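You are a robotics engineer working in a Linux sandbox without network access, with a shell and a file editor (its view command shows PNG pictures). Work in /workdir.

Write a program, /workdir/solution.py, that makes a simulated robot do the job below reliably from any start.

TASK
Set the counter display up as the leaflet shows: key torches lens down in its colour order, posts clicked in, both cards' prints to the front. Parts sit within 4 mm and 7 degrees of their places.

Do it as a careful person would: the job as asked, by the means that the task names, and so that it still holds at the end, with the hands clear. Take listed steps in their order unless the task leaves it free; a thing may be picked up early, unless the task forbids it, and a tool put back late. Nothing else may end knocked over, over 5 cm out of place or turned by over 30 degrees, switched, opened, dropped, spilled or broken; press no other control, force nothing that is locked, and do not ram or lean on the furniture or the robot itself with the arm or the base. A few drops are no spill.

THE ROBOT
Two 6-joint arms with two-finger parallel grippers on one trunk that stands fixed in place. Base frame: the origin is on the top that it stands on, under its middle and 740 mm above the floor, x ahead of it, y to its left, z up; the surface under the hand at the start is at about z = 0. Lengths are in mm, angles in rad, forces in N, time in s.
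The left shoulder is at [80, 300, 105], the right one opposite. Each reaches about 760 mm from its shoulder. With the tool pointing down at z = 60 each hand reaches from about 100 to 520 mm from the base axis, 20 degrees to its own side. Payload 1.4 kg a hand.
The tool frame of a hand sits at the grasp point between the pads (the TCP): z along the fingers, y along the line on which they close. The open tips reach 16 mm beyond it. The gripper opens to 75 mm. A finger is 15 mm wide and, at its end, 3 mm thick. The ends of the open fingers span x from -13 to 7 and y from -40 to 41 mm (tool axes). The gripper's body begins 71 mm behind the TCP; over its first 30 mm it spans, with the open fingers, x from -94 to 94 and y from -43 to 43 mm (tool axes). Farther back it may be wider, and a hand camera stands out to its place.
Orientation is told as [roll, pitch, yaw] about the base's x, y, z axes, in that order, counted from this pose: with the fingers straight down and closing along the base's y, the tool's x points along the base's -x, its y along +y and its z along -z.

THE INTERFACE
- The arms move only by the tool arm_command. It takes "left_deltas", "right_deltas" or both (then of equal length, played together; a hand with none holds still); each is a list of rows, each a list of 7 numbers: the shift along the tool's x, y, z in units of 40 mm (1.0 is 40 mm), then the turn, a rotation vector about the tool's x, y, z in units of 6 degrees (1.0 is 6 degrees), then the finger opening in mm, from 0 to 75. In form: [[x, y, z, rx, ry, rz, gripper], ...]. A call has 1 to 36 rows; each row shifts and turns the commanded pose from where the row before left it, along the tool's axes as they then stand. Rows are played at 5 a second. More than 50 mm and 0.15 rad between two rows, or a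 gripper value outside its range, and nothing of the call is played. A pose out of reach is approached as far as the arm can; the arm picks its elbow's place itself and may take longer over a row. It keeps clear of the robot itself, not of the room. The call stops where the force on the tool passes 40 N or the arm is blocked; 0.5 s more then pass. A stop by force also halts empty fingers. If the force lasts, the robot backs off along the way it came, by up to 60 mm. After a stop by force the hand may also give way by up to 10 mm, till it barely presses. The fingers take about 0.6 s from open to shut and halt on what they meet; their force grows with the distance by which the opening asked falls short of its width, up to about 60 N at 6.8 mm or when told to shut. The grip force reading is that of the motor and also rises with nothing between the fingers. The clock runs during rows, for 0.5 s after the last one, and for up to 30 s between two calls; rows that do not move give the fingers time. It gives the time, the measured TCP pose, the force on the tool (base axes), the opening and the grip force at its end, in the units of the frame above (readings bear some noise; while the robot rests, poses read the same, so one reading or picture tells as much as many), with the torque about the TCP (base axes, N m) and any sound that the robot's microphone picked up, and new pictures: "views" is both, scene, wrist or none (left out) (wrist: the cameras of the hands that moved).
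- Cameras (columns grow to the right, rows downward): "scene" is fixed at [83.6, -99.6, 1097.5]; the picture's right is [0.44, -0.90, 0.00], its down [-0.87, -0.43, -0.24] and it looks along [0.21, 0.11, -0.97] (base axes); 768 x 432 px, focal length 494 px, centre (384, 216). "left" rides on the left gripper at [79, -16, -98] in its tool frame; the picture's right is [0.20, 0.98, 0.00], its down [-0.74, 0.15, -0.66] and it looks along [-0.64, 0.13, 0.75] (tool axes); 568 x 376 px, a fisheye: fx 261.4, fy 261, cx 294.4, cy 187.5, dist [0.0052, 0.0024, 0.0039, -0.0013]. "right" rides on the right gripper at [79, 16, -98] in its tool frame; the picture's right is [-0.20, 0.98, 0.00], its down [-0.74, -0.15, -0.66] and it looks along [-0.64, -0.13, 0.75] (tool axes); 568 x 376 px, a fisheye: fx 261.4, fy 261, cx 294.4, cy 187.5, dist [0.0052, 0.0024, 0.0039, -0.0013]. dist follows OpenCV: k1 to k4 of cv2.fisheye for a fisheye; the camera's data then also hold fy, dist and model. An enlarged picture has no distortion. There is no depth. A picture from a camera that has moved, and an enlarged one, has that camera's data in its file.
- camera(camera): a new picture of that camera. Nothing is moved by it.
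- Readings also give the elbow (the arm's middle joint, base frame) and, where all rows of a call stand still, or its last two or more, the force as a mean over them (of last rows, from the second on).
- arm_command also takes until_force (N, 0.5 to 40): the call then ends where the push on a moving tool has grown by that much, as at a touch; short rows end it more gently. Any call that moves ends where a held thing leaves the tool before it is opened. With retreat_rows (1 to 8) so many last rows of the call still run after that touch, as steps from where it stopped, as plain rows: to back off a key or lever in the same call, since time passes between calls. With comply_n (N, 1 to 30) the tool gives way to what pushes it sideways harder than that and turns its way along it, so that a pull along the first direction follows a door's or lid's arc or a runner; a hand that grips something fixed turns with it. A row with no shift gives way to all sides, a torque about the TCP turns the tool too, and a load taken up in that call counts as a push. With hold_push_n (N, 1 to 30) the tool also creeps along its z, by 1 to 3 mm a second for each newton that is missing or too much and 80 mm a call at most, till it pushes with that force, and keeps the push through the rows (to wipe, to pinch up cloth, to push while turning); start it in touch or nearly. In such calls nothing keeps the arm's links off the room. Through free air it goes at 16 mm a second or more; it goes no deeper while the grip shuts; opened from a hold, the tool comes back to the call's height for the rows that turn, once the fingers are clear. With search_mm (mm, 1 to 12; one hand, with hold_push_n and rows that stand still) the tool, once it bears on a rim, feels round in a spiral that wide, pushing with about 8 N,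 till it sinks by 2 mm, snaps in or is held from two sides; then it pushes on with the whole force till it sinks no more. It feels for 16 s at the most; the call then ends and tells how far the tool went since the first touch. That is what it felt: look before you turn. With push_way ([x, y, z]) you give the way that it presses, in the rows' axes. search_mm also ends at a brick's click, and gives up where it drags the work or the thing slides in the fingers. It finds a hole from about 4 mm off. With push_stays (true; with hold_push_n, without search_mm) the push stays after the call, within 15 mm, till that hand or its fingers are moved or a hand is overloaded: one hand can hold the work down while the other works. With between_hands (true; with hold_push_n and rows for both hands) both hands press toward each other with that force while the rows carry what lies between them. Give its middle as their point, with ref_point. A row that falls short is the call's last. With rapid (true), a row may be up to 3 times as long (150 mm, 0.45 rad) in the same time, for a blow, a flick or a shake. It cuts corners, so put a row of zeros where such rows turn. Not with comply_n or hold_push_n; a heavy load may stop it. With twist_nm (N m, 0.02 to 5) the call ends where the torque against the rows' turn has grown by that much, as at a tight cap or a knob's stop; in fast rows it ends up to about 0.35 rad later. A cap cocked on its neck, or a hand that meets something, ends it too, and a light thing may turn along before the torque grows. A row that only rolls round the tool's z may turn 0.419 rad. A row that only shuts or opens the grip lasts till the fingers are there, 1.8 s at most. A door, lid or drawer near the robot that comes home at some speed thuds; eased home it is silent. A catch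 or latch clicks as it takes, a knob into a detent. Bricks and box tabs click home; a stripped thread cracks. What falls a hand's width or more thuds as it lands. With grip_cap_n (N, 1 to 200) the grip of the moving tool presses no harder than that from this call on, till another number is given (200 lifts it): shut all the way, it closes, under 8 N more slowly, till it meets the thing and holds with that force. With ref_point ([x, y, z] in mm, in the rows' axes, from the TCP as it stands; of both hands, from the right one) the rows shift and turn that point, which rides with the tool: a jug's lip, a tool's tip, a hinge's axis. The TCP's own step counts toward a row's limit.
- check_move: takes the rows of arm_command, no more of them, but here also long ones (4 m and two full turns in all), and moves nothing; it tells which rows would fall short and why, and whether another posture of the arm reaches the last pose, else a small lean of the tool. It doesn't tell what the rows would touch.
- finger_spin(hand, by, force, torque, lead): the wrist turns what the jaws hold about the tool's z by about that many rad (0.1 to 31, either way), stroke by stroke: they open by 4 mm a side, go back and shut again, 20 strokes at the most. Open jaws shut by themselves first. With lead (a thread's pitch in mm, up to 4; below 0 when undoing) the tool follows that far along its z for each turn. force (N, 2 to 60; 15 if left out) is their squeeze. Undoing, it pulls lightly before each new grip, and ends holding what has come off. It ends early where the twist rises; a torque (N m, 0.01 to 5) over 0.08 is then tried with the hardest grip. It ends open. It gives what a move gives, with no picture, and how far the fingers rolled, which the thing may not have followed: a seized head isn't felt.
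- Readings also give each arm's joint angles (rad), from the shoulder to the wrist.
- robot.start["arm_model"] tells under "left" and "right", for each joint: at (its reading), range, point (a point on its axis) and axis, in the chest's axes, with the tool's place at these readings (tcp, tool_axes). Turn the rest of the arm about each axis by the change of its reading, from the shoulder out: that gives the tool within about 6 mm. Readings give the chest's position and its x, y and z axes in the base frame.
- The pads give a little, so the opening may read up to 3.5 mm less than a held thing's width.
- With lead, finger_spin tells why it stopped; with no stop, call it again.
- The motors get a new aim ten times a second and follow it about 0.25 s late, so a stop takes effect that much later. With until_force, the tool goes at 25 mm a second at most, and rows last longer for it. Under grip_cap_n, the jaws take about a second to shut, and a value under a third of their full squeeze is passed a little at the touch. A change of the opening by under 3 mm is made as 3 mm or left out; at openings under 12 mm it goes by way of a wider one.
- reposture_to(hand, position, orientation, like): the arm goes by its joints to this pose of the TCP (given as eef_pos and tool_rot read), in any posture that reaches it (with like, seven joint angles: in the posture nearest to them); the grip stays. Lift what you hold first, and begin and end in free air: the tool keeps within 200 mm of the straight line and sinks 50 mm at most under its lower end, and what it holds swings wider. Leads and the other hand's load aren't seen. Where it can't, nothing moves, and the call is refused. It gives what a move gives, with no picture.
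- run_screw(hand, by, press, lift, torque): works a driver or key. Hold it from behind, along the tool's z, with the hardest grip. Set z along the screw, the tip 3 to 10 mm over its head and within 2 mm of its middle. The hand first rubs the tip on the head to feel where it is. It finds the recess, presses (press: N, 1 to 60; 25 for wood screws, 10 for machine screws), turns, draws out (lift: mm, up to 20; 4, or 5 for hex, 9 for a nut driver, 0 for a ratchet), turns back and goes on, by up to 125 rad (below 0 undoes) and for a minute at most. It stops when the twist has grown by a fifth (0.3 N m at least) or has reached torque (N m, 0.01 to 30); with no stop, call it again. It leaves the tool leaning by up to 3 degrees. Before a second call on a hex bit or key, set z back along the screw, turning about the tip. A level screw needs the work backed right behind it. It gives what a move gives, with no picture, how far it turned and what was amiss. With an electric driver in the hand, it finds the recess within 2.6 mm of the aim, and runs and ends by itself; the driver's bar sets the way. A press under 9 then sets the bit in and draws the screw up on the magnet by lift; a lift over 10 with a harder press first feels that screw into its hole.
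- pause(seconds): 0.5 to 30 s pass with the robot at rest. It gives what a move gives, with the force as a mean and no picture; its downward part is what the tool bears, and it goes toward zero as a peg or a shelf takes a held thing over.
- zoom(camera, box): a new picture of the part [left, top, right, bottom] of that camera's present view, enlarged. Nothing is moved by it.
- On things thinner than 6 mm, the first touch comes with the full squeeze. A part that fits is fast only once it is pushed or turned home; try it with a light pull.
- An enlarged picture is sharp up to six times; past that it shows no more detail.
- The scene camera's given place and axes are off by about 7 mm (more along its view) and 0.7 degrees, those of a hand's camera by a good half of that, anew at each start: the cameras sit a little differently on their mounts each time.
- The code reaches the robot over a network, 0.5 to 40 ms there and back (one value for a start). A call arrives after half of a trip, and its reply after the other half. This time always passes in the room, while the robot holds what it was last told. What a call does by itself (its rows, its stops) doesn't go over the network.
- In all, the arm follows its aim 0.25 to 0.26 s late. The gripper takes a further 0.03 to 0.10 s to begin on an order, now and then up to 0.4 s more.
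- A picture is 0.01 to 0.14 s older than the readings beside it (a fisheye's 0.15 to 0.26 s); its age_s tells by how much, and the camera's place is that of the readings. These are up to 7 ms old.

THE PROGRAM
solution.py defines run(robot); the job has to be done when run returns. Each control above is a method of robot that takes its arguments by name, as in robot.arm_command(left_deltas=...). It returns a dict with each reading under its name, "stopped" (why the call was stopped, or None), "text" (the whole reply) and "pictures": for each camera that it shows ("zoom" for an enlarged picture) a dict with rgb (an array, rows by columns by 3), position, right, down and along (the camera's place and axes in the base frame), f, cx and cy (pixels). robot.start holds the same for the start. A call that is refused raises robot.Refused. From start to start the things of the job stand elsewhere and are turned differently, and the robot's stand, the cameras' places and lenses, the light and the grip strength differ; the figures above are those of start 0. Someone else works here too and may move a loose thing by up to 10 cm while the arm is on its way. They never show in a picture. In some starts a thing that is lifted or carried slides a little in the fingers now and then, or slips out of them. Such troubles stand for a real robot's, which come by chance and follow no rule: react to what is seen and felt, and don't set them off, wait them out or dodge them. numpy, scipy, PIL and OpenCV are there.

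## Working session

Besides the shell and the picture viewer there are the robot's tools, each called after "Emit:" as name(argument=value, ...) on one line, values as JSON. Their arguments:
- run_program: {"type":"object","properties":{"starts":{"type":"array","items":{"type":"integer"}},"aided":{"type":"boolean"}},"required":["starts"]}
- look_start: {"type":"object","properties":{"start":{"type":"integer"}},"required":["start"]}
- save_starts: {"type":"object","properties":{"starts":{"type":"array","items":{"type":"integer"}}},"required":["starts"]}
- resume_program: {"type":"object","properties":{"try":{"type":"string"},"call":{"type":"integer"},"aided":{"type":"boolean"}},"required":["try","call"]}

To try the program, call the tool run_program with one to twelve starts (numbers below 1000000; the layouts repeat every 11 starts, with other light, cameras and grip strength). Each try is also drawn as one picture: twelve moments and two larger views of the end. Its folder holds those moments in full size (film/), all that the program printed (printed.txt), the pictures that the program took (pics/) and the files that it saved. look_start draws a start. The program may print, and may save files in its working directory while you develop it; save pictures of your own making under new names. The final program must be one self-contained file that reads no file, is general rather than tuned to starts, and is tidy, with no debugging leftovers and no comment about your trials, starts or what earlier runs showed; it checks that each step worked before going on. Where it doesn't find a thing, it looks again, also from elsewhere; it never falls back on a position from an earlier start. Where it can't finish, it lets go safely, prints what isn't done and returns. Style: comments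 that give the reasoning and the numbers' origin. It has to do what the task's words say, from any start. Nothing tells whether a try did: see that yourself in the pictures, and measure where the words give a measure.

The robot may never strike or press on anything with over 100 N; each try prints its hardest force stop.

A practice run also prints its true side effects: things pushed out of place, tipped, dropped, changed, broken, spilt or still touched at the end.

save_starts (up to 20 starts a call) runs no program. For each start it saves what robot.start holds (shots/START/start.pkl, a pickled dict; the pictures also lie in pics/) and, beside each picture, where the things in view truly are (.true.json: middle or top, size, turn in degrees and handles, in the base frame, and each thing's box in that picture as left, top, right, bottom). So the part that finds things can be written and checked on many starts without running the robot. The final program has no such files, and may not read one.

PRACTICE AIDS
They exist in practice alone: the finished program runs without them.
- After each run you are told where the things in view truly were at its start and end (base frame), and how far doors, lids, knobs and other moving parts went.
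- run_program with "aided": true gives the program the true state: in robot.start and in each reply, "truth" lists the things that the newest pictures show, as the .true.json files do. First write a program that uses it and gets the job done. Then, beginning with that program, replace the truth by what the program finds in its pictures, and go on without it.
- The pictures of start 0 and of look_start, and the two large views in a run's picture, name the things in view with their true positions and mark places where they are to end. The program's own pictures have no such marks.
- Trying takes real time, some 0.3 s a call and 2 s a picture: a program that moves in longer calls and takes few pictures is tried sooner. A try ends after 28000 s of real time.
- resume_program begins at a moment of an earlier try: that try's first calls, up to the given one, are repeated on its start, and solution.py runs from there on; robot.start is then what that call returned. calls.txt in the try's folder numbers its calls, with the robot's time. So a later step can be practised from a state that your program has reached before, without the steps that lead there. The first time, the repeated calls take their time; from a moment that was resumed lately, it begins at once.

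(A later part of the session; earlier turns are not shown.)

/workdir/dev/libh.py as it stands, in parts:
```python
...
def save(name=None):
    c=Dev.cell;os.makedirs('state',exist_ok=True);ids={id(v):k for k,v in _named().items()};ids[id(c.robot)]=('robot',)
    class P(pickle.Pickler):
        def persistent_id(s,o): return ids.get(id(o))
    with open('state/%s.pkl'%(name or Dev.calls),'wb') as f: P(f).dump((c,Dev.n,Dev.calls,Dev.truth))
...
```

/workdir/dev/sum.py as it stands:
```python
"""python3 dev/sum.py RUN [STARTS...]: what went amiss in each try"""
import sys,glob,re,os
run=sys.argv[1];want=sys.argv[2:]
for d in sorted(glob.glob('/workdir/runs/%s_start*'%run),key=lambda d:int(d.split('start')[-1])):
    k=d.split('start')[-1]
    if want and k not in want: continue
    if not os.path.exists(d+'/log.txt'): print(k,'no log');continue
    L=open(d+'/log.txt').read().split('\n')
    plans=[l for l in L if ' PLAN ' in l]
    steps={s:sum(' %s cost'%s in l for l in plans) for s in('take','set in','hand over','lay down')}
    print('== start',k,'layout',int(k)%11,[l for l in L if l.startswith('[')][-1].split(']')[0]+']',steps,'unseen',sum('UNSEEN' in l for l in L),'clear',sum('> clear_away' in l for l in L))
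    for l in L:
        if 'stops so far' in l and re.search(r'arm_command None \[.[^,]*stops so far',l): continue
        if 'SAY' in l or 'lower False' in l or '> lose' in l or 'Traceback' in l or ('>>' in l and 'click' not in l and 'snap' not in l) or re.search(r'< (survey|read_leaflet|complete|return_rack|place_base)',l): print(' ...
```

Emit:
run_program(starts=[218,219,220,221,222,223,224,225,226,227,228,229])

```text
start 218: the program ran to its end; ended at 1253 s after 904 calls; force stops 0; side effects: none; picture: runs/056_start218/film.png
truly, at the start (base frame, mm): display base middle [385.0, 217.0, 15.0], turned -85.0 degrees; low step middle [140.0, 146.0, 12.0], turned -152.0 degrees; key torch middle [380.0, 482.0, 11.0], turned 66.0 degrees; key torch middle [240.0, 392.0, 11.0], turned 104.0 degrees; key torch middle [409.0, 624.0, 11.0], turned 107.0 degrees; key torch middle [277.0, 543.0, 11.0], turned 80.0 degrees; tall step middle [239.0, -143.0, 24.0], turned -40.0 degrees; key torch middle [238.0, 472.0, 11.0], turned 96.0 degrees; key torch middle [380.0, 548.0, 11.0], turned 79.0 degrees; key torch middle [309.0, 652.0, 11.0], turned 91.0 degrees; key torch middle [363.0, 409.0, 11.0], turned 86.0 degrees; post cap middle [209.0, 313.0, 8.0], turned 92.0 degrees; post cap middle [220.0, 607.0, 8.0], turned 128.0 degrees; header card middle [521.0, -47.0, 36.0], turned -70.0 degrees; price card middle [472.0, -65.0, 23.0], turned -70.0 degrees; display post middle [437.0, 29.0, 84.0], turned -70.0 degrees
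truly, at the end (base frame, mm): display base middle [244.0, -60.0, 15.0], turned -97.0 degrees; low step middle [215.0, -57.0, 22.0], turned 83.0 degrees; key torch middle [262.0, -85.0, 74.0], turned -97.0 degrees; key torch middle [257.0, -133.0, 74.0], turned -98.0 degrees; key torch middle [212.0, -81.0, 50.0], turned -97.0 degrees; key torch middle [268.0, -39.0, 74.0], turned -97.0 degrees; tall step middle [265.0, -62.0, 34.0], turned 83.0 degrees; key torch middle [274.0, 9.0, 74.0], turned -98.0 degrees; key torch middle [207.0, -129.0, 50.0], turned -97.0 degrees; key torch middle [224.0, 15.0, 50.0], turned -97.0 degrees; key torch middle [218.0, -33.0, 50.0], turned -97.0 degrees; post cap middle [315.0, 32.0, 165.0], turned -97.0 degrees; post cap middle [290.0, -167.0, 165.0], turned 83.0 degrees; header card middle [303.0, -68.0, 125.0], turned -97.0 degrees; price card middle [182.0, -52.0, 27.0], turned -97.0 degrees; display post middle [314.0, 32.0, 88.0], turned -97.0 degrees
The display is set up.
real 1781 s; misses 0.6/0 0.6/0 1.0/1 0.7/1 0.6/1 0.4/1 0.5/0 0.6/0 1.2/2 0.8/1 0.2/0 0.0/0 0.3/0 0.5/0 0.4/0 0.4/0

start 219: the program ran to its end; ended at 1164 s after 850 calls; force stops 0; side effects: none; picture: runs/056_start219/film.png
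truly, at the start (base frame, mm): display base middle [340.0, -273.0, 15.0], turned 27.0 degrees; low step middle [80.0, -477.0, 12.0], turned 159.0 degrees; key torch middle [389.0, -13.0, 11.0], turned 79.0 degrees; key torch middle [265.0, -100.0, 11.0], turned 69.0 degrees; key torch middle [413.0, 156.0, 11.0], turned 100.0 degrees; key torch middle [287.0, 39.0, 11.0], turned 77.0 degrees; tall step middle [355.0, -537.0, 24.0], turned -116.0 degrees; key torch middle [269.0, -25.0, 11.0], turned 73.0 degrees; key torch middle [447.0, 64.0, 11.0], turned 77.0 degrees; key torch middle [280.0, 107.0, 11.0], turned 77.0 degrees; key torch middle [401.0, -106.0, 11.0], turned 89.0 degrees; post cap middle [151.0, 85.0, 8.0], turned 50.0 degrees; post cap middle [153.0, -76.0, 8.0], turned 133.0 degrees; header card middle [610.0, -525.0, 36.0], turned -109.0 degrees; price card middle [561.0, -508.0, 23.0], turned -109.0 degrees; display post middle [593.0, -414.0, 84.0], turned -109.0 degrees
truly, at the end (base frame, mm): display base middle [357.0, -297.0, 15.0], turned -15.0 degrees; low step middle [349.0, -324.0, 22.0], turned -15.0 degrees; key torch middle [386.0, -283.0, 74.0], turned -16.0 degrees; key torch middle [326.0, -318.0, 50.0], turned -16.0 degrees; key torch middle [373.0, -330.0, 50.0], turned -15.0 degrees; key torch middle [340.0, -270.0, 74.0], turned -15.0 degrees; tall step middle [363.0, -277.0, 34.0], turned 165.0 degrees; key torch middle [293.0, -258.0, 74.0], turned -15.0 degrees; key torch middle [418.0, -343.0, 50.0], turned -15.0 degrees; key torch middle [279.0, -305.0, 50.0], turned -16.0 degrees; key torch middle [433.0, -295.0, 74.0], turned -16.0 degrees; post cap middle [470.0, -265.0, 165.0], turned -15.0 degrees; post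 cap middle [276.0, -214.0, 165.0], turned -15.0 degrees; header card middle [373.0, -239.0, 125.0], turned -15.0 degrees; price card middle [342.0, -358.0, 27.0], turned -15.0 degrees; display post middle [276.0, -214.0, 88.0], turned -15.0 degrees
The display is set up.
real 1661 s; misses 0.5/0 0.5/0 0.6/1 0.4/2 0.4/1 0.5/1 1.0/1 0.4/1 0.6/1 0.6/2 0.1/0 0.1/0 0.7/0 0.2/0 0.4/0 0.9/0

start 220: the program ran to its end; ended at 1175 s after 854 calls; force stops 0; side effects: none; picture: runs/056_start220/film.png
truly, at the start (base frame, mm): display base middle [355.0, -84.0, 15.0], turned 93.0 degrees; low step middle [602.0, -240.0, 12.0], turned 94.0 degrees; key torch middle [373.0, 182.0, 11.0], turned 66.0 degrees; key torch middle [186.0, 28.0, 11.0], turned 61.0 degrees; key torch middle [480.0, 201.0, 11.0], turned 98.0 degrees; key torch middle [259.0, 244.0, 11.0], turned 87.0 degrees; tall step middle [206.0, -347.0, 24.0], turned -81.0 degrees; key torch middle [262.0, 103.0, 11.0], turned 89.0 degrees; key torch middle [394.0, 289.0, 11.0], turned 69.0 degrees; key torch middle [233.0, 332.0, 11.0], turned 88.0 degrees; key torch middle [408.0, 95.0, 11.0], turned 95.0 degrees; post cap middle [479.0, -34.0, 8.0], turned -23.0 degrees; post cap middle [181.0, 134.0, 8.0], turned -72.0 degrees; header card middle [466.0, -356.0, 36.0], turned -82.0 degrees; price card middle [415.0, -363.0, 23.0], turned -82.0 degrees; display post middle [401.0, -264.0, 84.0], turned -82.0 degrees
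truly, at the end (base frame, mm): display base middle [296.0, -86.0, 15.0], turned 14.0 degrees; low step middle [303.0, -114.0, 22.0], turned -166.0 degrees; key torch middle [316.0, -61.0, 74.0], turned 13.0 degrees; key torch middle [280.0, -120.0, 50.0], turned 12.0 degrees; key torch middle [327.0, -108.0, 50.0], turned 13.0 degrees; key torch middle [269.0, -72.0, 74.0], turned 13.0 degrees; tall step middle [292.0, -66.0, 34.0], turned 14.0 degrees; key torch middle [222.0, -83.0, 74.0], turned 13.0 degrees; key torch middle [374.0, -97.0, 50.0], turned 14.0 degrees; key torch middle [234.0, -131.0, 50.0], turned 14.0 degrees; key torch middle [362.0, -49.0, 74.0], turned 13.0 degrees; post cap middle [379.0, -6.0, 165.0], turned 14.0 degrees; post cap middle [185.0, -53.0, 165.0], turned 15.0 degrees; header card middle [283.0, -29.0, 125.0], turned 14.0 degrees; price card middle [312.0, -148.0, 27.0], turned 14.0 degrees; display post middle [185.0, -53.0, 88.0], turned 14.0 degrees
The display is set up.
real 1710 s; misses 0.1/0 0.6/0 0.6/2 0.7/2 0.5/2 0.7/1 0.7/3 0.8/1 0.5/2 0.7/2 0.1/0 0.0/0 0.5/0 0.3/1 0.1/0 0.8/0

start 221: the program ran to its end; ended at 1226 s after 889 calls; force stops 0; side effects: none; picture: runs/056_start221/film.png
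truly, at the start (base frame, mm): display base middle [362.0, -108.0, 15.0], turned 4.0 degrees; low step middle [107.0, -107.0, 12.0], turned -86.0 degrees; key torch middle [478.0, 150.0, 11.0], turned 90.0 degrees; key torch middle [186.0, 78.0, 11.0], turned 93.0 degrees; key torch middle [406.0, 331.0, 11.0], turned 71.0 degrees; key torch middle [195.0, 231.0, 11.0], turned 60.0 degrees; tall step middle [220.0, -460.0, 24.0], turned -103.0 degrees; key torch middle [290.0, 183.0, 11.0], turned 69.0 degrees; key torch middle [414.0, 254.0, 11.0], turned 75.0 degrees; key torch middle [299.0, 342.0, 11.0], turned 35.0 degrees; key torch middle [485.0, 37.0, 11.0], turned 107.0 degrees; post cap middle [480.0, 284.0, 8.0], turned 47.0 degrees; post cap middle [311.0, 57.0, 8.0], turned -121.0 degrees; header card middle [586.0, -257.0, 36.0], turned -92.0 degrees; price card middle [534.0, -256.0, 23.0], turned -92.0 degrees; display post middle [537.0, -156.0, 84.0], turned -92.0 degrees
truly, at the end (base frame, mm): display base middle [331.0, -141.0, 15.0], turned 1.0 degrees; low step middle [333.0, -169.0, 22.0], turned 1.0 degrees; key torch middle [354.0, -120.0, 74.0], turned 1.0 degrees; key torch middle [309.0, -170.0, 50.0], turned 1.0 degrees; key torch middle [357.0, -168.0, 50.0], turned 1.0 degrees; key torch middle [307.0, -121.0, 74.0], turned 1.0 degrees; tall step middle [331.0, -120.0, 34.0], turned 1.0 degrees; key torch middle [259.0, -122.0, 74.0], turned 1.0 degrees; key torch middle [405.0, -167.0, 50.0], turned 1.0 degrees; key torch middle [261.0, -171.0, 50.0], turned 1.0 degrees; key torch middle [403.0, -119.0, 74.0], turned 1.0 degrees; post cap middle [429.0, -79.0, 165.0], turned -179.0 degrees; post cap middle [230.0, -84.0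, 165.0], turned -179.0 degrees; header card middle [330.0, -81.0, 125.0], turned 1.0 degrees; price card middle [333.0, -203.0, 27.0], turned 1.0 degrees; display post middle [230.0, -84.0, 88.0], turned 1.0 degrees
The display is set up.
real 1883 s; misses 0.6/0 0.4/0 0.5/1 0.2/1 0.2/2 0.7/1 0.5/1 0.6/3 0.6/2 0.9/3 0.0/0 0.1/1 0.7/0 0.2/0 0.4/0 0.5/0

start 222: the program ran to its end; ended at 1325 s after 940 calls; force stops 0; side effects: none; picture: runs/056_start222/film.png
truly, at the start (base frame, mm): display base middle [269.0, -273.0, 15.0], turned -12.0 degrees; low step middle [99.0, -493.0, 12.0], turned -46.0 degrees; key torch middle [418.0, -14.0, 11.0], turned 77.0 degrees; key torch middle [280.0, -130.0, 11.0], turned 101.0 degrees; key torch middle [384.0, 110.0, 11.0], turned 71.0 degrees; key torch middle [254.0, 39.0, 11.0], turned 77.0 degrees; tall step middle [432.0, -525.0, 24.0], turned -66.0 degrees; key torch middle [157.0, -66.0, 11.0], turned 98.0 degrees; key torch middle [407.0, 47.0, 11.0], turned 81.0 degrees; key torch middle [206.0, 118.0, 11.0], turned 95.0 degrees; key torch middle [385.0, -117.0, 11.0], turned 108.0 degrees; post cap middle [301.0, 196.0, 8.0], turned 16.0 degrees; post cap middle [452.0, 111.0, 8.0], turned 66.0 degrees; header card middle [581.0, -475.0, 36.0], turned -93.0 degrees; price card middle [529.0, -472.0, 23.0], turned -93.0 degrees; display post middle [534.0, -372.0, 84.0], turned -93.0 degrees
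truly, at the end (base frame, mm): display base middle [359.0, -285.0, 15.0], turned -9.0 degrees; low step middle [354.0, -313.0, 22.0], turned 171.0 degrees; key torch middle [386.0, -267.0, 74.0], turned -10.0 degrees; key torch middle [331.0, -309.0, 50.0], turned -10.0 degrees; key torch middle [378.0, -317.0, 50.0], turned -10.0 degrees; key torch middle [338.0, -260.0, 74.0], turned -11.0 degrees; tall step middle [362.0, -264.0, 34.0], turned -9.0 degrees; key torch middle [291.0, -252.0, 74.0], turned -8.0 degrees; key torch middle [425.0, -324.0, 50.0], turned -10.0 degrees; key torch middle [283.0, -302.0, 50.0], turned -9.0 degrees; key torch middle [433.0, -274.0, 74.0], turned -10.0 degrees; post cap middle [467.0, -242.0, 165.0], turned -10.0 degrees; post cap middle [270.0, -211.0, 165.0], turned -9.0 degrees; header card middle [368.0, -227.0, 125.0], turned -9.0 degrees; price card middle [349.0, -347.0, 27.0], turned -9.0 degrees; display post middle [269.0, -211.0, 88.0], turned -9.0 degrees
The display is set up.
real 1849 s; misses 0.5/0 0.8/0 0.6/1 0.5/1 0.6/1 0.8/1 1.2/2 0.6/1 0.5/1 0.7/2 0.0/0 0.1/0 0.6/0 0.3/0 0.3/0 0.2/0

start 223: the program ran to its end; ended at 1141 s after 832 calls; force stops 0; side effects: none; picture: runs/056_start223/film.png
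truly, at the start (base frame, mm): display base middle [278.0, -273.0, 15.0], turned -54.0 degrees; low step middle [569.0, -508.0, 12.0], turned 91.0 degrees; key torch middle [384.0, -24.0, 11.0], turned 74.0 degrees; key torch middle [284.0, -87.0, 11.0], turned 84.0 degrees; key torch middle [469.0, 136.0, 11.0], turned 32.0 degrees; key torch middle [164.0, 26.0, 11.0], turned 69.0 degrees; tall step middle [171.0, -471.0, 24.0], turned -178.0 degrees; key torch middle [283.0, 18.0, 11.0], turned 61.0 degrees; key torch middle [469.0, -29.0, 11.0], turned 89.0 degrees; key torch middle [335.0, 132.0, 11.0], turned 47.0 degrees; key torch middle [406.0, -95.0, 11.0], turned 84.0 degrees; post cap middle [100.0, -105.0, 8.0], turned 120.0 degrees; post cap middle [483.0, -137.0, 8.0], turned -82.0 degrees; header card middle [463.0, -568.0, 36.0], turned -94.0 degrees; price card middle [411.0, -564.0, 23.0], turned -94.0 degrees; display post middle [418.0, -465.0, 84.0], turned -94.0 degrees
truly, at the end (base frame, mm): display base middle [347.0, -286.0, 15.0], turned -21.0 degrees; low step middle [337.0, -313.0, 22.0], turned 159.0 degrees; key torch middle [377.0, -275.0, 74.0], turned -22.0 degrees; key torch middle [315.0, -304.0, 50.0], turned -22.0 degrees; key torch middle [359.0, -321.0, 50.0], turned -23.0 degrees; key torch middle [404.0, -339.0, 50.0], turned -22.0 degrees; tall step middle [355.0, -266.0, 34.0], turned 159.0 degrees; key torch middle [288.0, -240.0, 74.0], turned -21.0 degrees; key torch middle [332.0, -258.0, 74.0], turned -22.0 degrees; key torch middle [270.0, -286.0, 50.0], turned -22.0 degrees; key torch middle [422.0, -292.0, 74.0], turned -22.0 degrees; post cap middle [275.0, -194.0, 165.0], turned 158.0 degrees; post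 cap middle [462.0, -268.0, 165.0], turned -21.0 degrees; header card middle [369.0, -231.0, 125.0], turned -21.0 degrees; price card middle [324.0, -345.0, 27.0], turned -21.0 degrees; display post middle [276.0, -195.0, 88.0], turned -22.0 degrees
The display is set up.
real 1585 s; misses 0.5/0 0.4/0 0.4/0 0.6/0 0.2/1 0.5/0 1.0/1 1.0/2 0.6/2 0.6/2 0.1/0 0.1/0 0.7/0 0.4/0 0.4/0 0.8/0

start 224: the program ran to its end; ended at 1588 s after 1131 calls; force stops 0; side effects: none; picture: runs/056_start224/film.png
truly, at the start (base frame, mm): display base middle [182.0, 107.0, 15.0], turned 83.0 degrees; low step middle [261.0, -107.0, 12.0], turned -20.0 degrees; key torch middle [406.0, 386.0, 11.0], turned 75.0 degrees; key torch middle [382.0, 200.0, 11.0], turned 82.0 degrees; key torch middle [401.0, 516.0, 11.0], turned 63.0 degrees; key torch middle [194.0, 345.0, 11.0], turned 71.0 degrees; tall step middle [398.0, 60.0, 24.0], turned -158.0 degrees; key torch middle [287.0, 396.0, 11.0], turned 92.0 degrees; key torch middle [385.0, 448.0, 11.0], turned 81.0 degrees; key torch middle [206.0, 487.0, 11.0], turned 75.0 degrees; key torch middle [403.0, 316.0, 11.0], turned 59.0 degrees; post cap middle [572.0, 38.0, 8.0], turned 120.0 degrees; post cap middle [233.0, 570.0, 8.0], turned 64.0 degrees; header card middle [489.0, -168.0, 36.0], turned -90.0 degrees; price card middle [437.0, -169.0, 23.0], turned -90.0 degrees; display post middle [437.0, -69.0, 84.0], turned -90.0 degrees
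truly, at the end (base frame, mm): display base middle [265.0, -138.0, 15.0], turned 2.0 degrees; low step middle [266.0, -166.0, 22.0], turned -178.0 degrees; key torch middle [288.0, -116.0, 74.0], turned 1.0 degrees; key torch middle [336.0, -115.0, 74.0], turned 1.0 degrees; key torch middle [290.0, -166.0, 50.0], turned 2.0 degrees; key torch middle [240.0, -118.0, 74.0], turned 2.0 degrees; tall step middle [264.0, -117.0, 34.0], turned -178.0 degrees; key torch middle [191.0, -120.0, 74.0], turned 1.0 degrees; key torch middle [338.0, -163.0, 50.0], turned 1.0 degrees; key torch middle [194.0, -169.0, 50.0], turned 2.0 degrees; key torch middle [242.0, -167.0, 50.0], turned 2.0 degrees; post cap middle [163.0, -82.0, 165.0], turned 2.0 degrees; post cap middle [363.0, -74.0, 165.0], turned -178.0 degrees; header card middle [262.0, -79.0, 125.0], turned 2.0 degrees; price card middle [267.0, -201.0, 27.0], turned 2.0 degrees; display post middle [163.0, -83.0, 88.0], turned 3.0 degrees
The display is set up.
real 2215 s; misses 0.6/0 0.8/0 0.7/1 0.5/0 1.1/1 0.6/1 0.7/1 0.9/1 0.6/1 0.7/1 0.1/0 0.1/0 0.5/0 0.2/0 0.5/0 0.7/0

start 225: the program ran to its end; ended at 1125 s after 831 calls; force stops 0; side effects: none; picture: runs/056_start225/film.png
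truly, at the start (base frame, mm): display base middle [261.0, -278.0, 15.0], turned -126.0 degrees; low step middle [145.0, -503.0, 12.0], turned -33.0 degrees; key torch middle [413.0, -17.0, 11.0], turned 75.0 degrees; key torch middle [303.0, -100.0, 11.0], turned 79.0 degrees; key torch middle [411.0, 154.0, 11.0], turned 48.0 degrees; key torch middle [285.0, 48.0, 11.0], turned 81.0 degrees; tall step middle [347.0, -541.0, 24.0], turned -97.0 degrees; key torch middle [291.0, -27.0, 11.0], turned 76.0 degrees; key torch middle [372.0, 81.0, 11.0], turned 79.0 degrees; key torch middle [187.0, 67.0, 11.0], turned 61.0 degrees; key torch middle [399.0, -101.0, 11.0], turned 74.0 degrees; post cap middle [440.0, -253.0, 8.0], turned -86.0 degrees; post cap middle [122.0, -89.0, 8.0], turned 95.0 degrees; header card middle [534.0, -541.0, 36.0], turned -61.0 degrees; price card middle [488.0, -566.0, 23.0], turned -61.0 degrees; display post middle [440.0, -478.0, 84.0], turned -61.0 degrees
truly, at the end (base frame, mm): display base middle [325.0, -276.0, 15.0], turned -9.0 degrees; low step middle [321.0, -305.0, 22.0], turned 171.0 degrees; key torch middle [353.0, -260.0, 74.0], turned -10.0 degrees; key torch middle [298.0, -301.0, 50.0], turned -10.0 degrees; key torch middle [345.0, -308.0, 50.0], turned -10.0 degrees; key torch middle [306.0, -253.0, 74.0], turned -9.0 degrees; tall step middle [329.0, -256.0, 34.0], turned -9.0 degrees; key torch middle [258.0, -245.0, 74.0], turned -9.0 degrees; key torch middle [393.0, -316.0, 50.0], turned -10.0 degrees; key torch middle [250.0, -293.0, 50.0], turned -10.0 degrees; key torch middle [400.0, -268.0, 74.0], turned -10.0 degrees; post cap middle [433.0, -234.0, 165.0], turned 172.0 degrees; post cap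 middle [236.0, -203.0, 165.0], turned -9.0 degrees; header card middle [334.0, -218.0, 125.0], turned -9.0 degrees; price card middle [315.0, -339.0, 27.0], turned -9.0 degrees; display post middle [235.0, -202.0, 88.0], turned -9.0 degrees
The display is set up.
real 1505 s; misses 0.6/0 0.6/0 0.4/2 1.2/3 0.6/2 0.4/1 0.6/2 0.8/2 0.4/2 0.6/2 0.1/0 0.1/0 0.4/0 0.6/0 0.3/0 0.7/0

start 226: the program ran to its end; ended at 1309 s after 894 calls; force stops 0; side effects: none; picture: runs/056_start226/film.png
truly, at the start (base frame, mm): display base middle [358.0, -270.0, 15.0], turned 164.0 degrees; low step middle [138.0, -498.0, 12.0], turned 130.0 degrees; key torch middle [369.0, -13.0, 11.0], turned 83.0 degrees; key torch middle [281.0, -110.0, 11.0], turned 71.0 degrees; key torch middle [408.0, 148.0, 11.0], turned 96.0 degrees; key torch middle [225.0, 41.0, 11.0], turned 81.0 degrees; tall step middle [349.0, -521.0, 24.0], turned 68.0 degrees; key torch middle [264.0, -33.0, 11.0], turned 84.0 degrees; key torch middle [468.0, 13.0, 11.0], turned 98.0 degrees; key torch middle [337.0, 68.0, 11.0], turned 74.0 degrees; key torch middle [385.0, -118.0, 11.0], turned 102.0 degrees; post cap middle [129.0, -225.0, 8.0], turned 156.0 degrees; post cap middle [383.0, 246.0, 8.0], turned 77.0 degrees; header card middle [539.0, -538.0, 36.0], turned -103.0 degrees; price card middle [489.0, -526.0, 23.0], turned -103.0 degrees; display post middle [512.0, -429.0, 84.0], turned -103.0 degrees
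truly, at the end (base frame, mm): display base middle [362.0, -292.0, 15.0], turned -164.0 degrees; low step middle [354.0, -264.0, 22.0], turned -164.0 degrees; key torch middle [345.0, -318.0, 74.0], turned -165.0 degrees; key torch middle [299.0, -331.0, 74.0], turned -165.0 degrees; key torch middle [331.0, -271.0, 50.0], turned -164.0 degrees; key torch middle [285.0, -284.0, 50.0], turned -164.0 degrees; tall step middle [368.0, -311.0, 34.0], turned -164.0 degrees; key torch middle [437.0, -291.0, 74.0], turned -164.0 degrees; key torch middle [391.0, -305.0, 74.0], turned -164.0 degrees; key torch middle [423.0, -244.0, 50.0], turned -165.0 degrees; key torch middle [378.0, -258.0, 50.0], turned -164.0 degrees; post cap middle [474.0, -320.0, 165.0], turned -164.0 degrees; post cap middle [282.0, -376.0, 165.0], turned 16.0 degrees; header card middle [378.0, -348.0, 125.0], turned -164.0 degrees; price card middle [345.0, -231.0, 27.0], turned -164.0 degrees; display post middle [474.0, -320.0, 88.0], turned -164.0 degrees
The display is set up.
real 1881 s; misses 0.6/1 1.1/1 0.5/1 0.7/1 0.4/0 0.5/1 0.7/1 0.6/2 0.5/1 0.5/2 0.1/0 0.2/0 0.3/0 0.8/0 0.8/0 1.4/1

start 227: the program ran to its end; ended at 1266 s after 882 calls; force stops 0; side effects: none; picture: runs/056_start227/film.png
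truly, at the start (base frame, mm): display base middle [270.0, -238.0, 15.0], turned -92.0 degrees; low step middle [29.0, -484.0, 12.0], turned -54.0 degrees; key torch middle [421.0, -8.0, 11.0], turned 89.0 degrees; key torch middle [123.0, -103.0, 11.0], turned 96.0 degrees; key torch middle [422.0, 186.0, 11.0], turned 89.0 degrees; key torch middle [127.0, 22.0, 11.0], turned 112.0 degrees; tall step middle [275.0, -489.0, 24.0], turned -68.0 degrees; key torch middle [240.0, 1.0, 11.0], turned 89.0 degrees; key torch middle [328.0, 139.0, 11.0], turned 46.0 degrees; key torch middle [327.0, -55.0, 11.0], turned 54.0 degrees; post cap middle [437.0, 74.0, 8.0], turned 68.0 degrees; post cap middle [451.0, -163.0, 8.0], turned 35.0 degrees; header card middle [480.0, -438.0, 36.0], turned -116.0 degrees; price card middle [434.0, -415.0, 23.0], turned -116.0 degrees; display post middle [478.0, -326.0, 84.0], turned -116.0 degrees; display post middle [389.0, -505.0, 84.0], turned -116.0 degrees
truly, at the end (base frame, mm): display base middle [309.0, -248.0, 15.0], turned -30.0 degrees; low step middle [296.0, -273.0, 22.0], turned -30.0 degrees; key torch middle [341.0, -242.0, 74.0], turned -31.0 degrees; key torch middle [275.0, -261.0, 50.0], turned -31.0 degrees; key torch middle [317.0, -286.0, 50.0], turned -31.0 degrees; key torch middle [300.0, -218.0, 74.0], turned -31.0 degrees; tall step middle [320.0, -230.0, 34.0], turned -30.0 degrees; key torch middle [258.0, -195.0, 74.0], turned -30.0 degrees; key torch middle [358.0, -309.0, 50.0], turned -31.0 degrees; key torch middle [233.0, -237.0, 50.0], turned -31.0 degrees; key torch middle [383.0, -266.0, 74.0], turned -30.0 degrees; post cap middle [426.0, -247.0, 165.0], turned -30.0 degrees;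 header card middle [339.0, -197.0, 125.0], turned -30.0 degrees; display post middle [252.0, -147.0, 88.0], turned -30.0 degrees; display post middle [425.0, -247.0, 88.0], turned -28.0 degrees; beam cup middle [313.0, 544.0, 8.0], turned -90.0 degrees
The display is set up.
real 1949 s; misses 0.3/0 0.3/0 0.5/2 0.5/1 0.8/1 0.6/2 1.0/1 0.5/2 0.5/1 0.8/2 0.1/0 0.1/0 0.7/0 0.3/0 0.3/0 0.7/0

start 228: the program ran to its end; ended at 1345 s after 943 calls; force stops 0; side effects: none; picture: runs/056_start228/film.png
truly, at the start (base frame, mm): display base middle [288.0, -79.0, 15.0], turned 169.0 degrees; low step middle [171.0, -371.0, 12.0], turned -87.0 degrees; key torch middle [361.0, 180.0, 11.0], turned 81.0 degrees; key torch middle [122.0, 70.0, 11.0], turned 46.0 degrees; key torch middle [324.0, 327.0, 11.0], turned 65.0 degrees; key torch middle [163.0, 242.0, 11.0], turned 75.0 degrees; tall step middle [244.0, -401.0, 24.0], turned 88.0 degrees; key torch middle [229.0, 96.0, 11.0], turned 97.0 degrees; key torch middle [443.0, 155.0, 11.0], turned 82.0 degrees; key torch middle [226.0, 346.0, 11.0], turned 59.0 degrees; key torch middle [318.0, 58.0, 11.0], turned 95.0 degrees; post cap middle [384.0, 255.0, 8.0], turned 169.0 degrees; post cap middle [426.0, 62.0, 8.0], turned 149.0 degrees; header card middle [421.0, -400.0, 36.0], turned -114.0 degrees; price card middle [373.0, -379.0, 23.0], turned -114.0 degrees; display post middle [414.0, -287.0, 84.0], turned -114.0 degrees
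truly, at the end (base frame, mm): display base middle [344.0, -133.0, 15.0], turned -133.0 degrees; low step middle [322.0, -113.0, 22.0], turned 47.0 degrees; key torch middle [343.0, -165.0, 74.0], turned -134.0 degrees; key torch middle [338.0, -95.0, 50.0], turned -133.0 degrees; key torch middle [306.0, -131.0, 50.0], turned -134.0 degrees; key torch middle [273.0, -166.0, 50.0], turned -134.0 degrees; tall step middle [359.0, -147.0, 34.0], turned -133.0 degrees; key torch middle [409.0, -94.0, 74.0], turned -134.0 degrees; key torch middle [376.0, -129.0, 74.0], turned -134.0 degrees; key torch middle [372.0, -61.0, 50.0], turned -133.0 degrees; key torch middle [310.0, -200.0, 74.0], turned -134.0 degrees; post cap middle [319.0, -245.0, 165.0], turned 47.0 degrees; post cap middle [456.0, -100.0, 165.0], turned -133.0 degrees; header card middle [387.0, -172.0, 125.0], turned -133.0 degrees; price card middle [298.0, -89.0, 27.0], turned -133.0 degrees; display post middle [455.0, -100.0, 88.0], turned -133.0 degrees
The display is set up.
real 1837 s; misses 0.6/0 0.4/0 0.6/2 0.7/1 0.5/2 1.1/2 0.6/1 0.7/1 0.6/2 0.5/2 0.1/0 0.1/0 0.8/0 0.4/0 0.4/0 0.6/0

start 229: the program ran to its end; ended at 1180 s after 827 calls; force stops 0; side effects: none; picture: runs/056_start229/film.png
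truly, at the start (base frame, mm): display base middle [385.0, 217.0, 15.0], turned -85.0 degrees; low step middle [140.0, 146.0, 12.0], turned -152.0 degrees; key torch middle [380.0, 482.0, 11.0], turned 66.0 degrees; key torch middle [240.0, 392.0, 11.0], turned 104.0 degrees; key torch middle [409.0, 624.0, 11.0], turned 107.0 degrees; key torch middle [277.0, 543.0, 11.0], turned 80.0 degrees; tall step middle [239.0, -143.0, 24.0], turned -40.0 degrees; key torch middle [238.0, 472.0, 11.0], turned 96.0 degrees; key torch middle [380.0, 548.0, 11.0], turned 79.0 degrees; key torch middle [309.0, 652.0, 11.0], turned 91.0 degrees; key torch middle [363.0, 409.0, 11.0], turned 86.0 degrees; post cap middle [209.0, 313.0, 8.0], turned 92.0 degrees; post cap middle [220.0, 607.0, 8.0], turned 128.0 degrees; header card middle [521.0, -47.0, 36.0], turned -70.0 degrees; price card middle [472.0, -65.0, 23.0], turned -70.0 degrees; display post middle [437.0, 29.0, 84.0], turned -70.0 degrees
truly, at the end (base frame, mm): display base middle [236.0, -59.0, 15.0], turned -97.0 degrees; low step middle [207.0, -56.0, 22.0], turned 83.0 degrees; key torch middle [254.0, -86.0, 74.0], turned -97.0 degrees; key torch middle [248.0, -134.0, 74.0], turned -98.0 degrees; key torch middle [204.0, -80.0, 50.0], turned -99.0 degrees; key torch middle [260.0, -38.0, 74.0], turned -97.0 degrees; tall step middle [257.0, -62.0, 34.0], turned 83.0 degrees; key torch middle [266.0, 9.0, 74.0], turned -97.0 degrees; key torch middle [199.0, -127.0, 50.0], turned -97.0 degrees; key torch middle [215.0, 15.0, 50.0], turned -98.0 degrees; key torch middle [210.0, -32.0, 50.0], turned -99.0 degrees; post cap middle [307.0, 34.0, 165.0], turned -97.0 degrees; post cap middle [283.0,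 -166.0, 165.0], turned 83.0 degrees; header card middle [294.0, -66.0, 125.0], turned -97.0 degrees; price card middle [173.0, -51.0, 27.0], turned -97.0 degrees; display post middle [306.0, 33.0, 88.0], turned -98.0 degrees
The display is set up.
real 1746 s; misses 0.8/0 0.5/0 0.3/1 1.0/1 0.7/1 1.0/1 0.6/1 0.4/2 0.6/1 0.5/2 0.2/0 0.0/0 0.7/1 0.4/0 0.5/0 0.5/1
```

```bash
cd /workdir && python3 dev/sum.py 056 | cut -c1-260 | head -80; ls runs/056_start227/film
```

```text
== start 218 layout 9 [324 c904 1781s] {'take': 16, 'set in': 17, 'hand over': 8, 'lay down': 0} unseen 6 clear 1
    [95 c196 480s] < lower False
    [95 c198 486s]   >> arm_command None ['left hand out of reach, approached as far as the arm can: row 11 (row 11: the arm would meet the other arm; short by 17.0 mm and 0.087 rad)']
    [95 c198 486s] SAY the left arm stopped short: out of reach; trying again
    [245 c665 1141s] < lower False
    [269 c755 1445s] < lower False
== start 219 layout 10 [332 c850 1661s] {'take': 16, 'set in': 16, 'hand over': 8, 'lay down': 0} unseen 12 clear 0
== start 220 layout 0 [335 c854 1710s] {'take': 17, 'set in': 16, 'hand over': 9, 'lay down': 1} unseen 4 clear 1
    [128 c268 578s] SAY the fingers meet something on their way to the purple torch; trying again
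    [153 c345 695s] < lower False
    [258 c645 1214s] < lower False
== start 221 layout 1 [330 c889 1883s] {'take': 18, 'set in': 16, 'hand over': 8, 'lay down': 2} unseen 7 clear 0
== start 222 layout 2 [332 c940 1849s] {'take': 16, 'set in': 16, 'hand over': 9, 'lay down': 0} unseen 9 clear 0
    [245 c694 1245s]   >> arm_command stopped in row 17 (right hand): the arm was blocked; the commanded pose is now the measured one ['stopped in row 17 (right hand): the arm was blocked; the c
== start 223 layout 3 [296 c832 1585s] {'take': 16, 'set in': 16, 'hand over': 8, 'lay down': 0} unseen 9 clear 0
== start 224 layout 4 [405 c1131 2215s] {'take': 21, 'set in': 17, 'hand over': 9, 'lay down': 3} unseen 9 clear 3
    [67 c94 371s]   >> arm_command stopped in row 10 (left hand): the held thing left the tool; the commanded pose is now the measured one ['stopped in row 10 (left hand): the held thing left th
    [67 c94 371s] SAY the low step has slipped in the left hand; trying again
    [67 c96 372s] > lose low step
    [80 c119 415s]   >> arm_command stopped in row 5 (left hand): the held thing left the tool; the commanded pose is now the measured one ['stopped in row 5 (left hand): the held thing left the
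    [80 c119 416s] SAY the low step has slipped in the left hand; trying again
    [80 c121 417s] > lose low step
    [113 c229 580s]   >> arm_command stopped in row 7 (left hand): the held thing left the tool; the commanded pose is now the measured one ['stopped in row 7 (left hand): the held thing left th
    [113 c229 580s] SAY the tall step has slipped in the left hand; trying again
    [113 c231 581s] > lose tall step
    [142 c295 667s]   >> arm_command stopped in row 7 (left hand): the held thing left the tool; the commanded pose is now the measured one ['stopped in row 7 (left hand): the held thing left th
    [142 c295 667s] SAY the green torch has slipped in the left hand; trying again
    [142 c297 668s] > lose green torch
    [165 c369 817s]   >> arm_command stopped in row 26 (left hand): the held thing left the tool; the commanded pose is now the measured one ['stopped in row 26 (left hand): the held thing left 
    [165 c369 817s] SAY the purple torch has slipped in the left hand; trying again
    [166 c373 823s] > lose purple torch
== start 225 layout 5 [308 c831 1505s] {'take': 16, 'set in': 16, 'hand over': 8, 'lay down': 0} unseen 9 clear 1
    [244 c642 1124s]   >> arm_command stopped in row 4 (right hand): the arm was blocked; the commanded pose is now the measured one ['stopped in row 4 (right hand): the arm was blocked; the com
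== start 226 layout 6 [325 c894 1881s] {'take': 18, 'set in': 16, 'hand over': 8, 'lay down': 1} unseen 15 clear 0
    [245 c708 1470s] > lose cap
    [245 c708 1470s] SAY the cap is not where it was; trying again
== start 227 layout 7 [374 c882 1949s] {'take': 16, 'set in': 16, 'hand over': 8, 'lay down': 0} unseen 8 clear 0
== start 228 layout 8 [344 c943 1837s] {'take': 23, 'set in': 17, 'hand over': 10, 'lay down': 3} unseen 10 clear 0
    [72 c128 296s]   >> arm_command stopped in row 28 (right hand): the held thing left the tool; the commanded pose is now the measured one ['stopped in row 28 (right hand): the held thing left
    [72 c128 296s] SAY the tall step has slipped in the right hand; trying again
    [126 c289 586s]   >> arm_command stopped in row 6 (left hand): the held thing left the tool; the commanded pose is now the measured one ['stopped in row 6 (left hand): the held thing left th
    [126 c289 586s] SAY the red torch has slipped in the left hand; trying again
    [126 c291 587s] > lose red torch
    [149 c352 674s]   >> arm_command stopped in row 8 (left hand): the held thing left the tool; the commanded pose is now the measured one ['stopped in row 8 (left hand): the held thing left th
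    [149 c352 674s] SAY the yellow torch has slipped in the left hand; trying again
    [149 c354 675s] > lose yellow torch
    [174 c427 809s] SAY the fingers shut to 29 mm on the red torch, not to 35 mm; trying again
    [284 c775 1496s] < lower False
== start 229 layout 9 [320 c827 1746s] {'take': 16, 'set in': 16, 'hand over': 8, 'lay down': 0} unseen 5 clear 1
00_0s.png
01_37s.png
02_88s.png
03_137s.png
04_193s.png
05_272s.png
06_428s.png
07_593s.png
08_729s.png
09_860s.png
10_1090s.png
11_1266s.png
```

View /workdir/runs/056_start227/film.png

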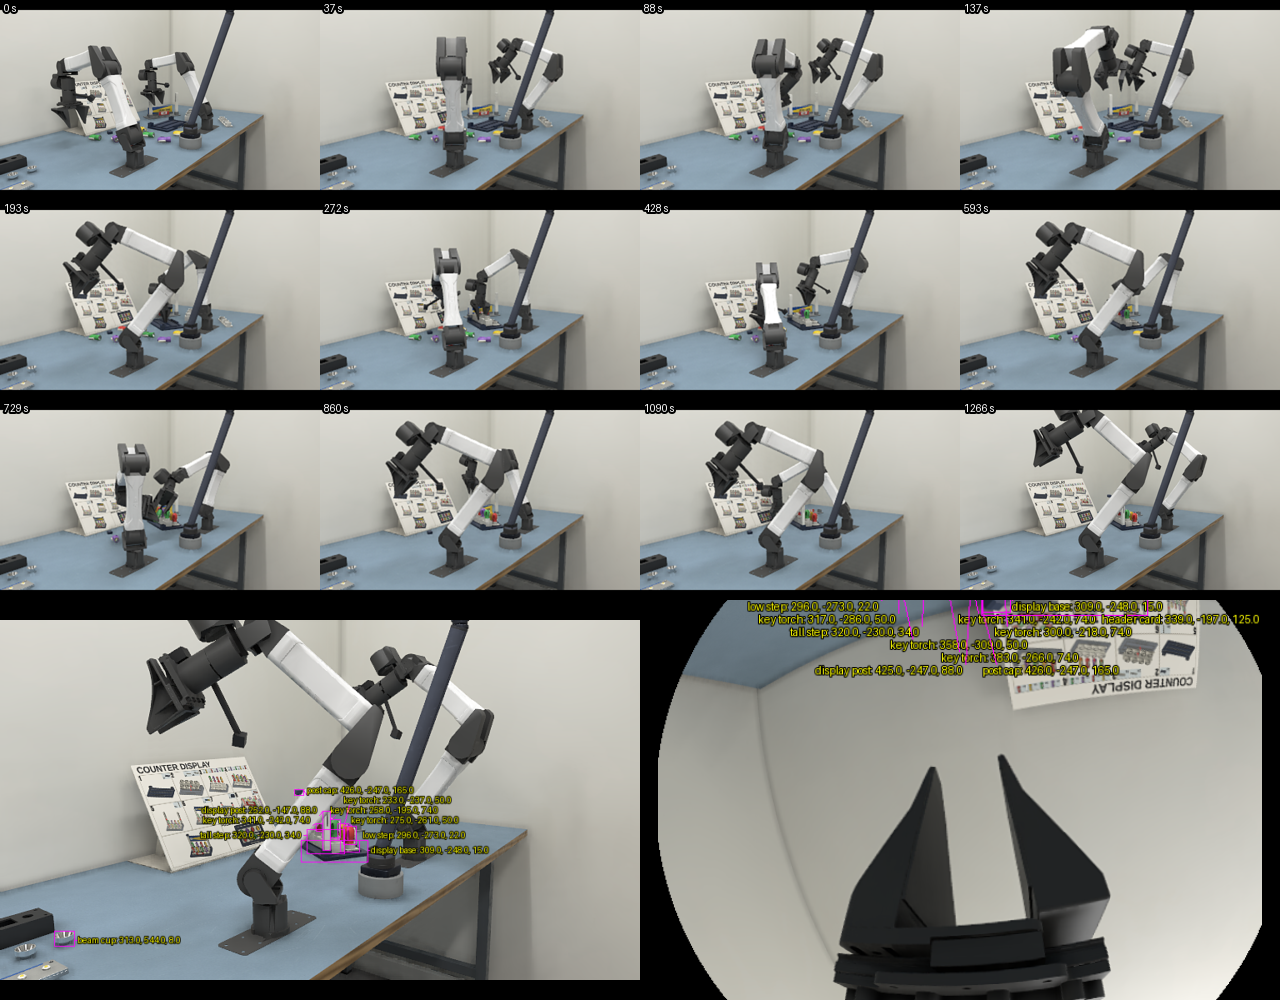

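```bash
cd /workdir && tail -60 runs/056_start227/log.txt | cut -c1-200; ls runs/056_start227/pics | tail -30
```

```text
[356 c860 1922s] DONE tall step miss 0.3 0.2 
[356 c860 1922s] DONE green torch miss 0.5 2.0 
[356 c860 1922s] DONE purple torch miss 0.5 1.2 
[356 c860 1922s] DONE red torch miss 0.8 1.0 
[356 c860 1922s] DONE yellow torch miss 0.6 2.4 
[356 c860 1922s] DONE red torch miss 0.9 1.2 
[356 c860 1922s] DONE yellow torch miss 0.5 1.7 
[356 c860 1922s] DONE green torch miss 0.5 0.6 
[356 c860 1922s] DONE purple torch miss 0.8 1.7 
[356 c860 1922s] DONE post miss 0.1 0.0 
[356 c860 1922s] DONE post miss 0.1 0.3 
[356 c860 1922s] DONE header card miss 0.7 0.1 
[356 c860 1922s] DONE cap miss 0.3 0.3 
[356 c860 1922s] DONE cap miss 0.3 0.2 
[356 c860 1922s] DONE price card miss 0.6 0.2 
[356 c860 1922s] > look_over
[357 c862 1926s]   fit right base++++++++ match 0.90 surprise 7 n 1704 moved 5.5/1.0
[358 c863 1928s]   fit right low step match 0.88 surprise 1 n 222 moved 0.7/0.1
[359 c864 1929s]   fit right tall step match 0.90 surprise 0 n 127 moved 0.4/0.1
[360 c865 1929s]   fit right green torch match 0.97 surprise 0 n 234 moved 0.2/0.1
[361 c866 1930s]   fit right purple torch match 0.98 surprise 0 n 448 moved 0.2/0.0
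[362 c867 1931s]   fit right red torch match 0.97 surprise 0 n 231 moved 0.2/0.2
[363 c868 1931s]   fit right yellow torch match 0.97 surprise 0 n 263 moved 0.3/0.2
[364 c869 1932s]   fit right red torch match 0.96 surprise 0 n 246 moved 0.3/0.1
[365 c870 1933s]   fit right yellow torch match 0.96 surprise 0 n 258 moved 0.4/0.0
[366 c871 1933s]   fit right green torch match 0.98 surprise 0 n 445 moved 0.3/0.0
[367 c872 1934s]   fit right purple torch match 0.97 surprise 0 n 411 moved 0.2/0.0
[368 c873 1935s]   fit right post match 0.92 surprise 0 n 253 moved 0.3/0.0
[369 c874 1935s]   fit right header card match 0.94 surprise 1 n 250 moved 0.5/0.0
[370 c875 1936s]   fit right cap match 0.96 surprise 0 n 233 moved 0.3/0.1
[371 c876 1937s]   fit right price card match 0.96 surprise 1 n 334 moved 0.5/0.0
[372 c878 1941s]   fit left base++++++++ match 0.85 surprise 3 n 1688 moved 1.2/0.2
[372 c878 1943s]   fit left base++++++++ match 0.85 surprise 2 n 1690 moved 1.7/0.2
[373 c879 1945s]   fit left post match 0.79 surprise 0 n 287 moved 0.0/0.0
[373 c879 1946s]   fit left post match 0.78 surprise 0 n 287 moved 0.2/0.1
[373 c879 1946s]   fit left post match 0.79 surprise 0 n 287 moved 1.4/0.6
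[374 c880 1947s]   fit left cap match 0.97 surprise 0 n 392 moved 0.2/0.1
[374 c880 1947s] > withdraw
[374 c880 1947s] > put_all_down
[374 c880 1947s] > park left
[374 c881 1948s] > park right
[374 c882 1949s] leaflet True (498 -22 0 | -0 -0 -91) 
[374 c882 1949s] rack True (425 -413 -0 | 0 -0 -114) 
[374 c882 1949s] base True (308 -245 -0 | -0 -0 -30) 
[374 c882 1949s] tall step True (318 -226 10 | -0 -0 -29) 
[374 c882 1949s] low step True (294 -270 10 | 0 -0 -30) 
[374 c882 1949s] red torch True (339 -237 42 | 0 1 -29) 
[374 c882 1949s] yellow torch True (273 -258 18 | 0 0 -28) 
[374 c882 1949s] green torch True (315 -282 18 | 0 0 -29) 
[374 c882 1949s] purple torch True (297 -214 42 | 0 1 -29) 
[374 c882 1949s] red torch True (231 -234 19 | 1 -0 -29) 
[374 c882 1949s] yellow torch True (381 -261 42 | 0 0 -27) 
[374 c882 1949s] green torch True (255 -191 42 | 0 0 -28) 
[374 c882 1949s] purple torch True (357 -305 19 | 1 0 -28) 
[374 c882 1949s] cap True (424 -243 157 | 0 -0 -29) 
[374 c882 1949s] cap True (250 -144 157 | 0 -0 -29) 
[374 c882 1949s] post True (250 -144 10 | -0 -0 -30) 
[374 c882 1949s] post True (424 -242 10 | 0 -0 -29) 
[374 c882 1949s] header card True (337 -193 95 | 0 -0 -30) 
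[374 c882 1949s] price card True (277 -299 9 | -0 -0 -30) 
924_zoom.json
924_zoom.png
925_zoom.json
925_zoom.png
926_zoom.json
926_zoom.png
927_zoom.json
927_zoom.png
928_zoom.json
928_zoom.png
929_zoom.json
929_zoom.png
930_zoom.json
930_zoom.png
931_zoom.json
931_zoom.png
932_zoom.json
932_zoom.png
933_zoom.json
933_zoom.png
934_zoom.json
934_zoom.png
935_zoom.json
935_zoom.png
937_zoom.json
937_zoom.png
938_zoom.json
938_zoom.png
939_zoom.json
939_zoom.png
```

```bash
cd /workdir && python3 - <<'E'
from PIL import Image
fs=['921','935','937','939']
ims=[Image.open(f'runs/056_start227/pics/{f}_zoom.png').convert('RGB') for f in fs]
W=Image.new('RGB',(1300,900))
for k,i in enumerate(ims):
    i.thumbnail((650,450));W.paste(i,((k%2)*650,(k//2)*450))
W.save('dev/v.png')
E
```

```text
(no output)
```

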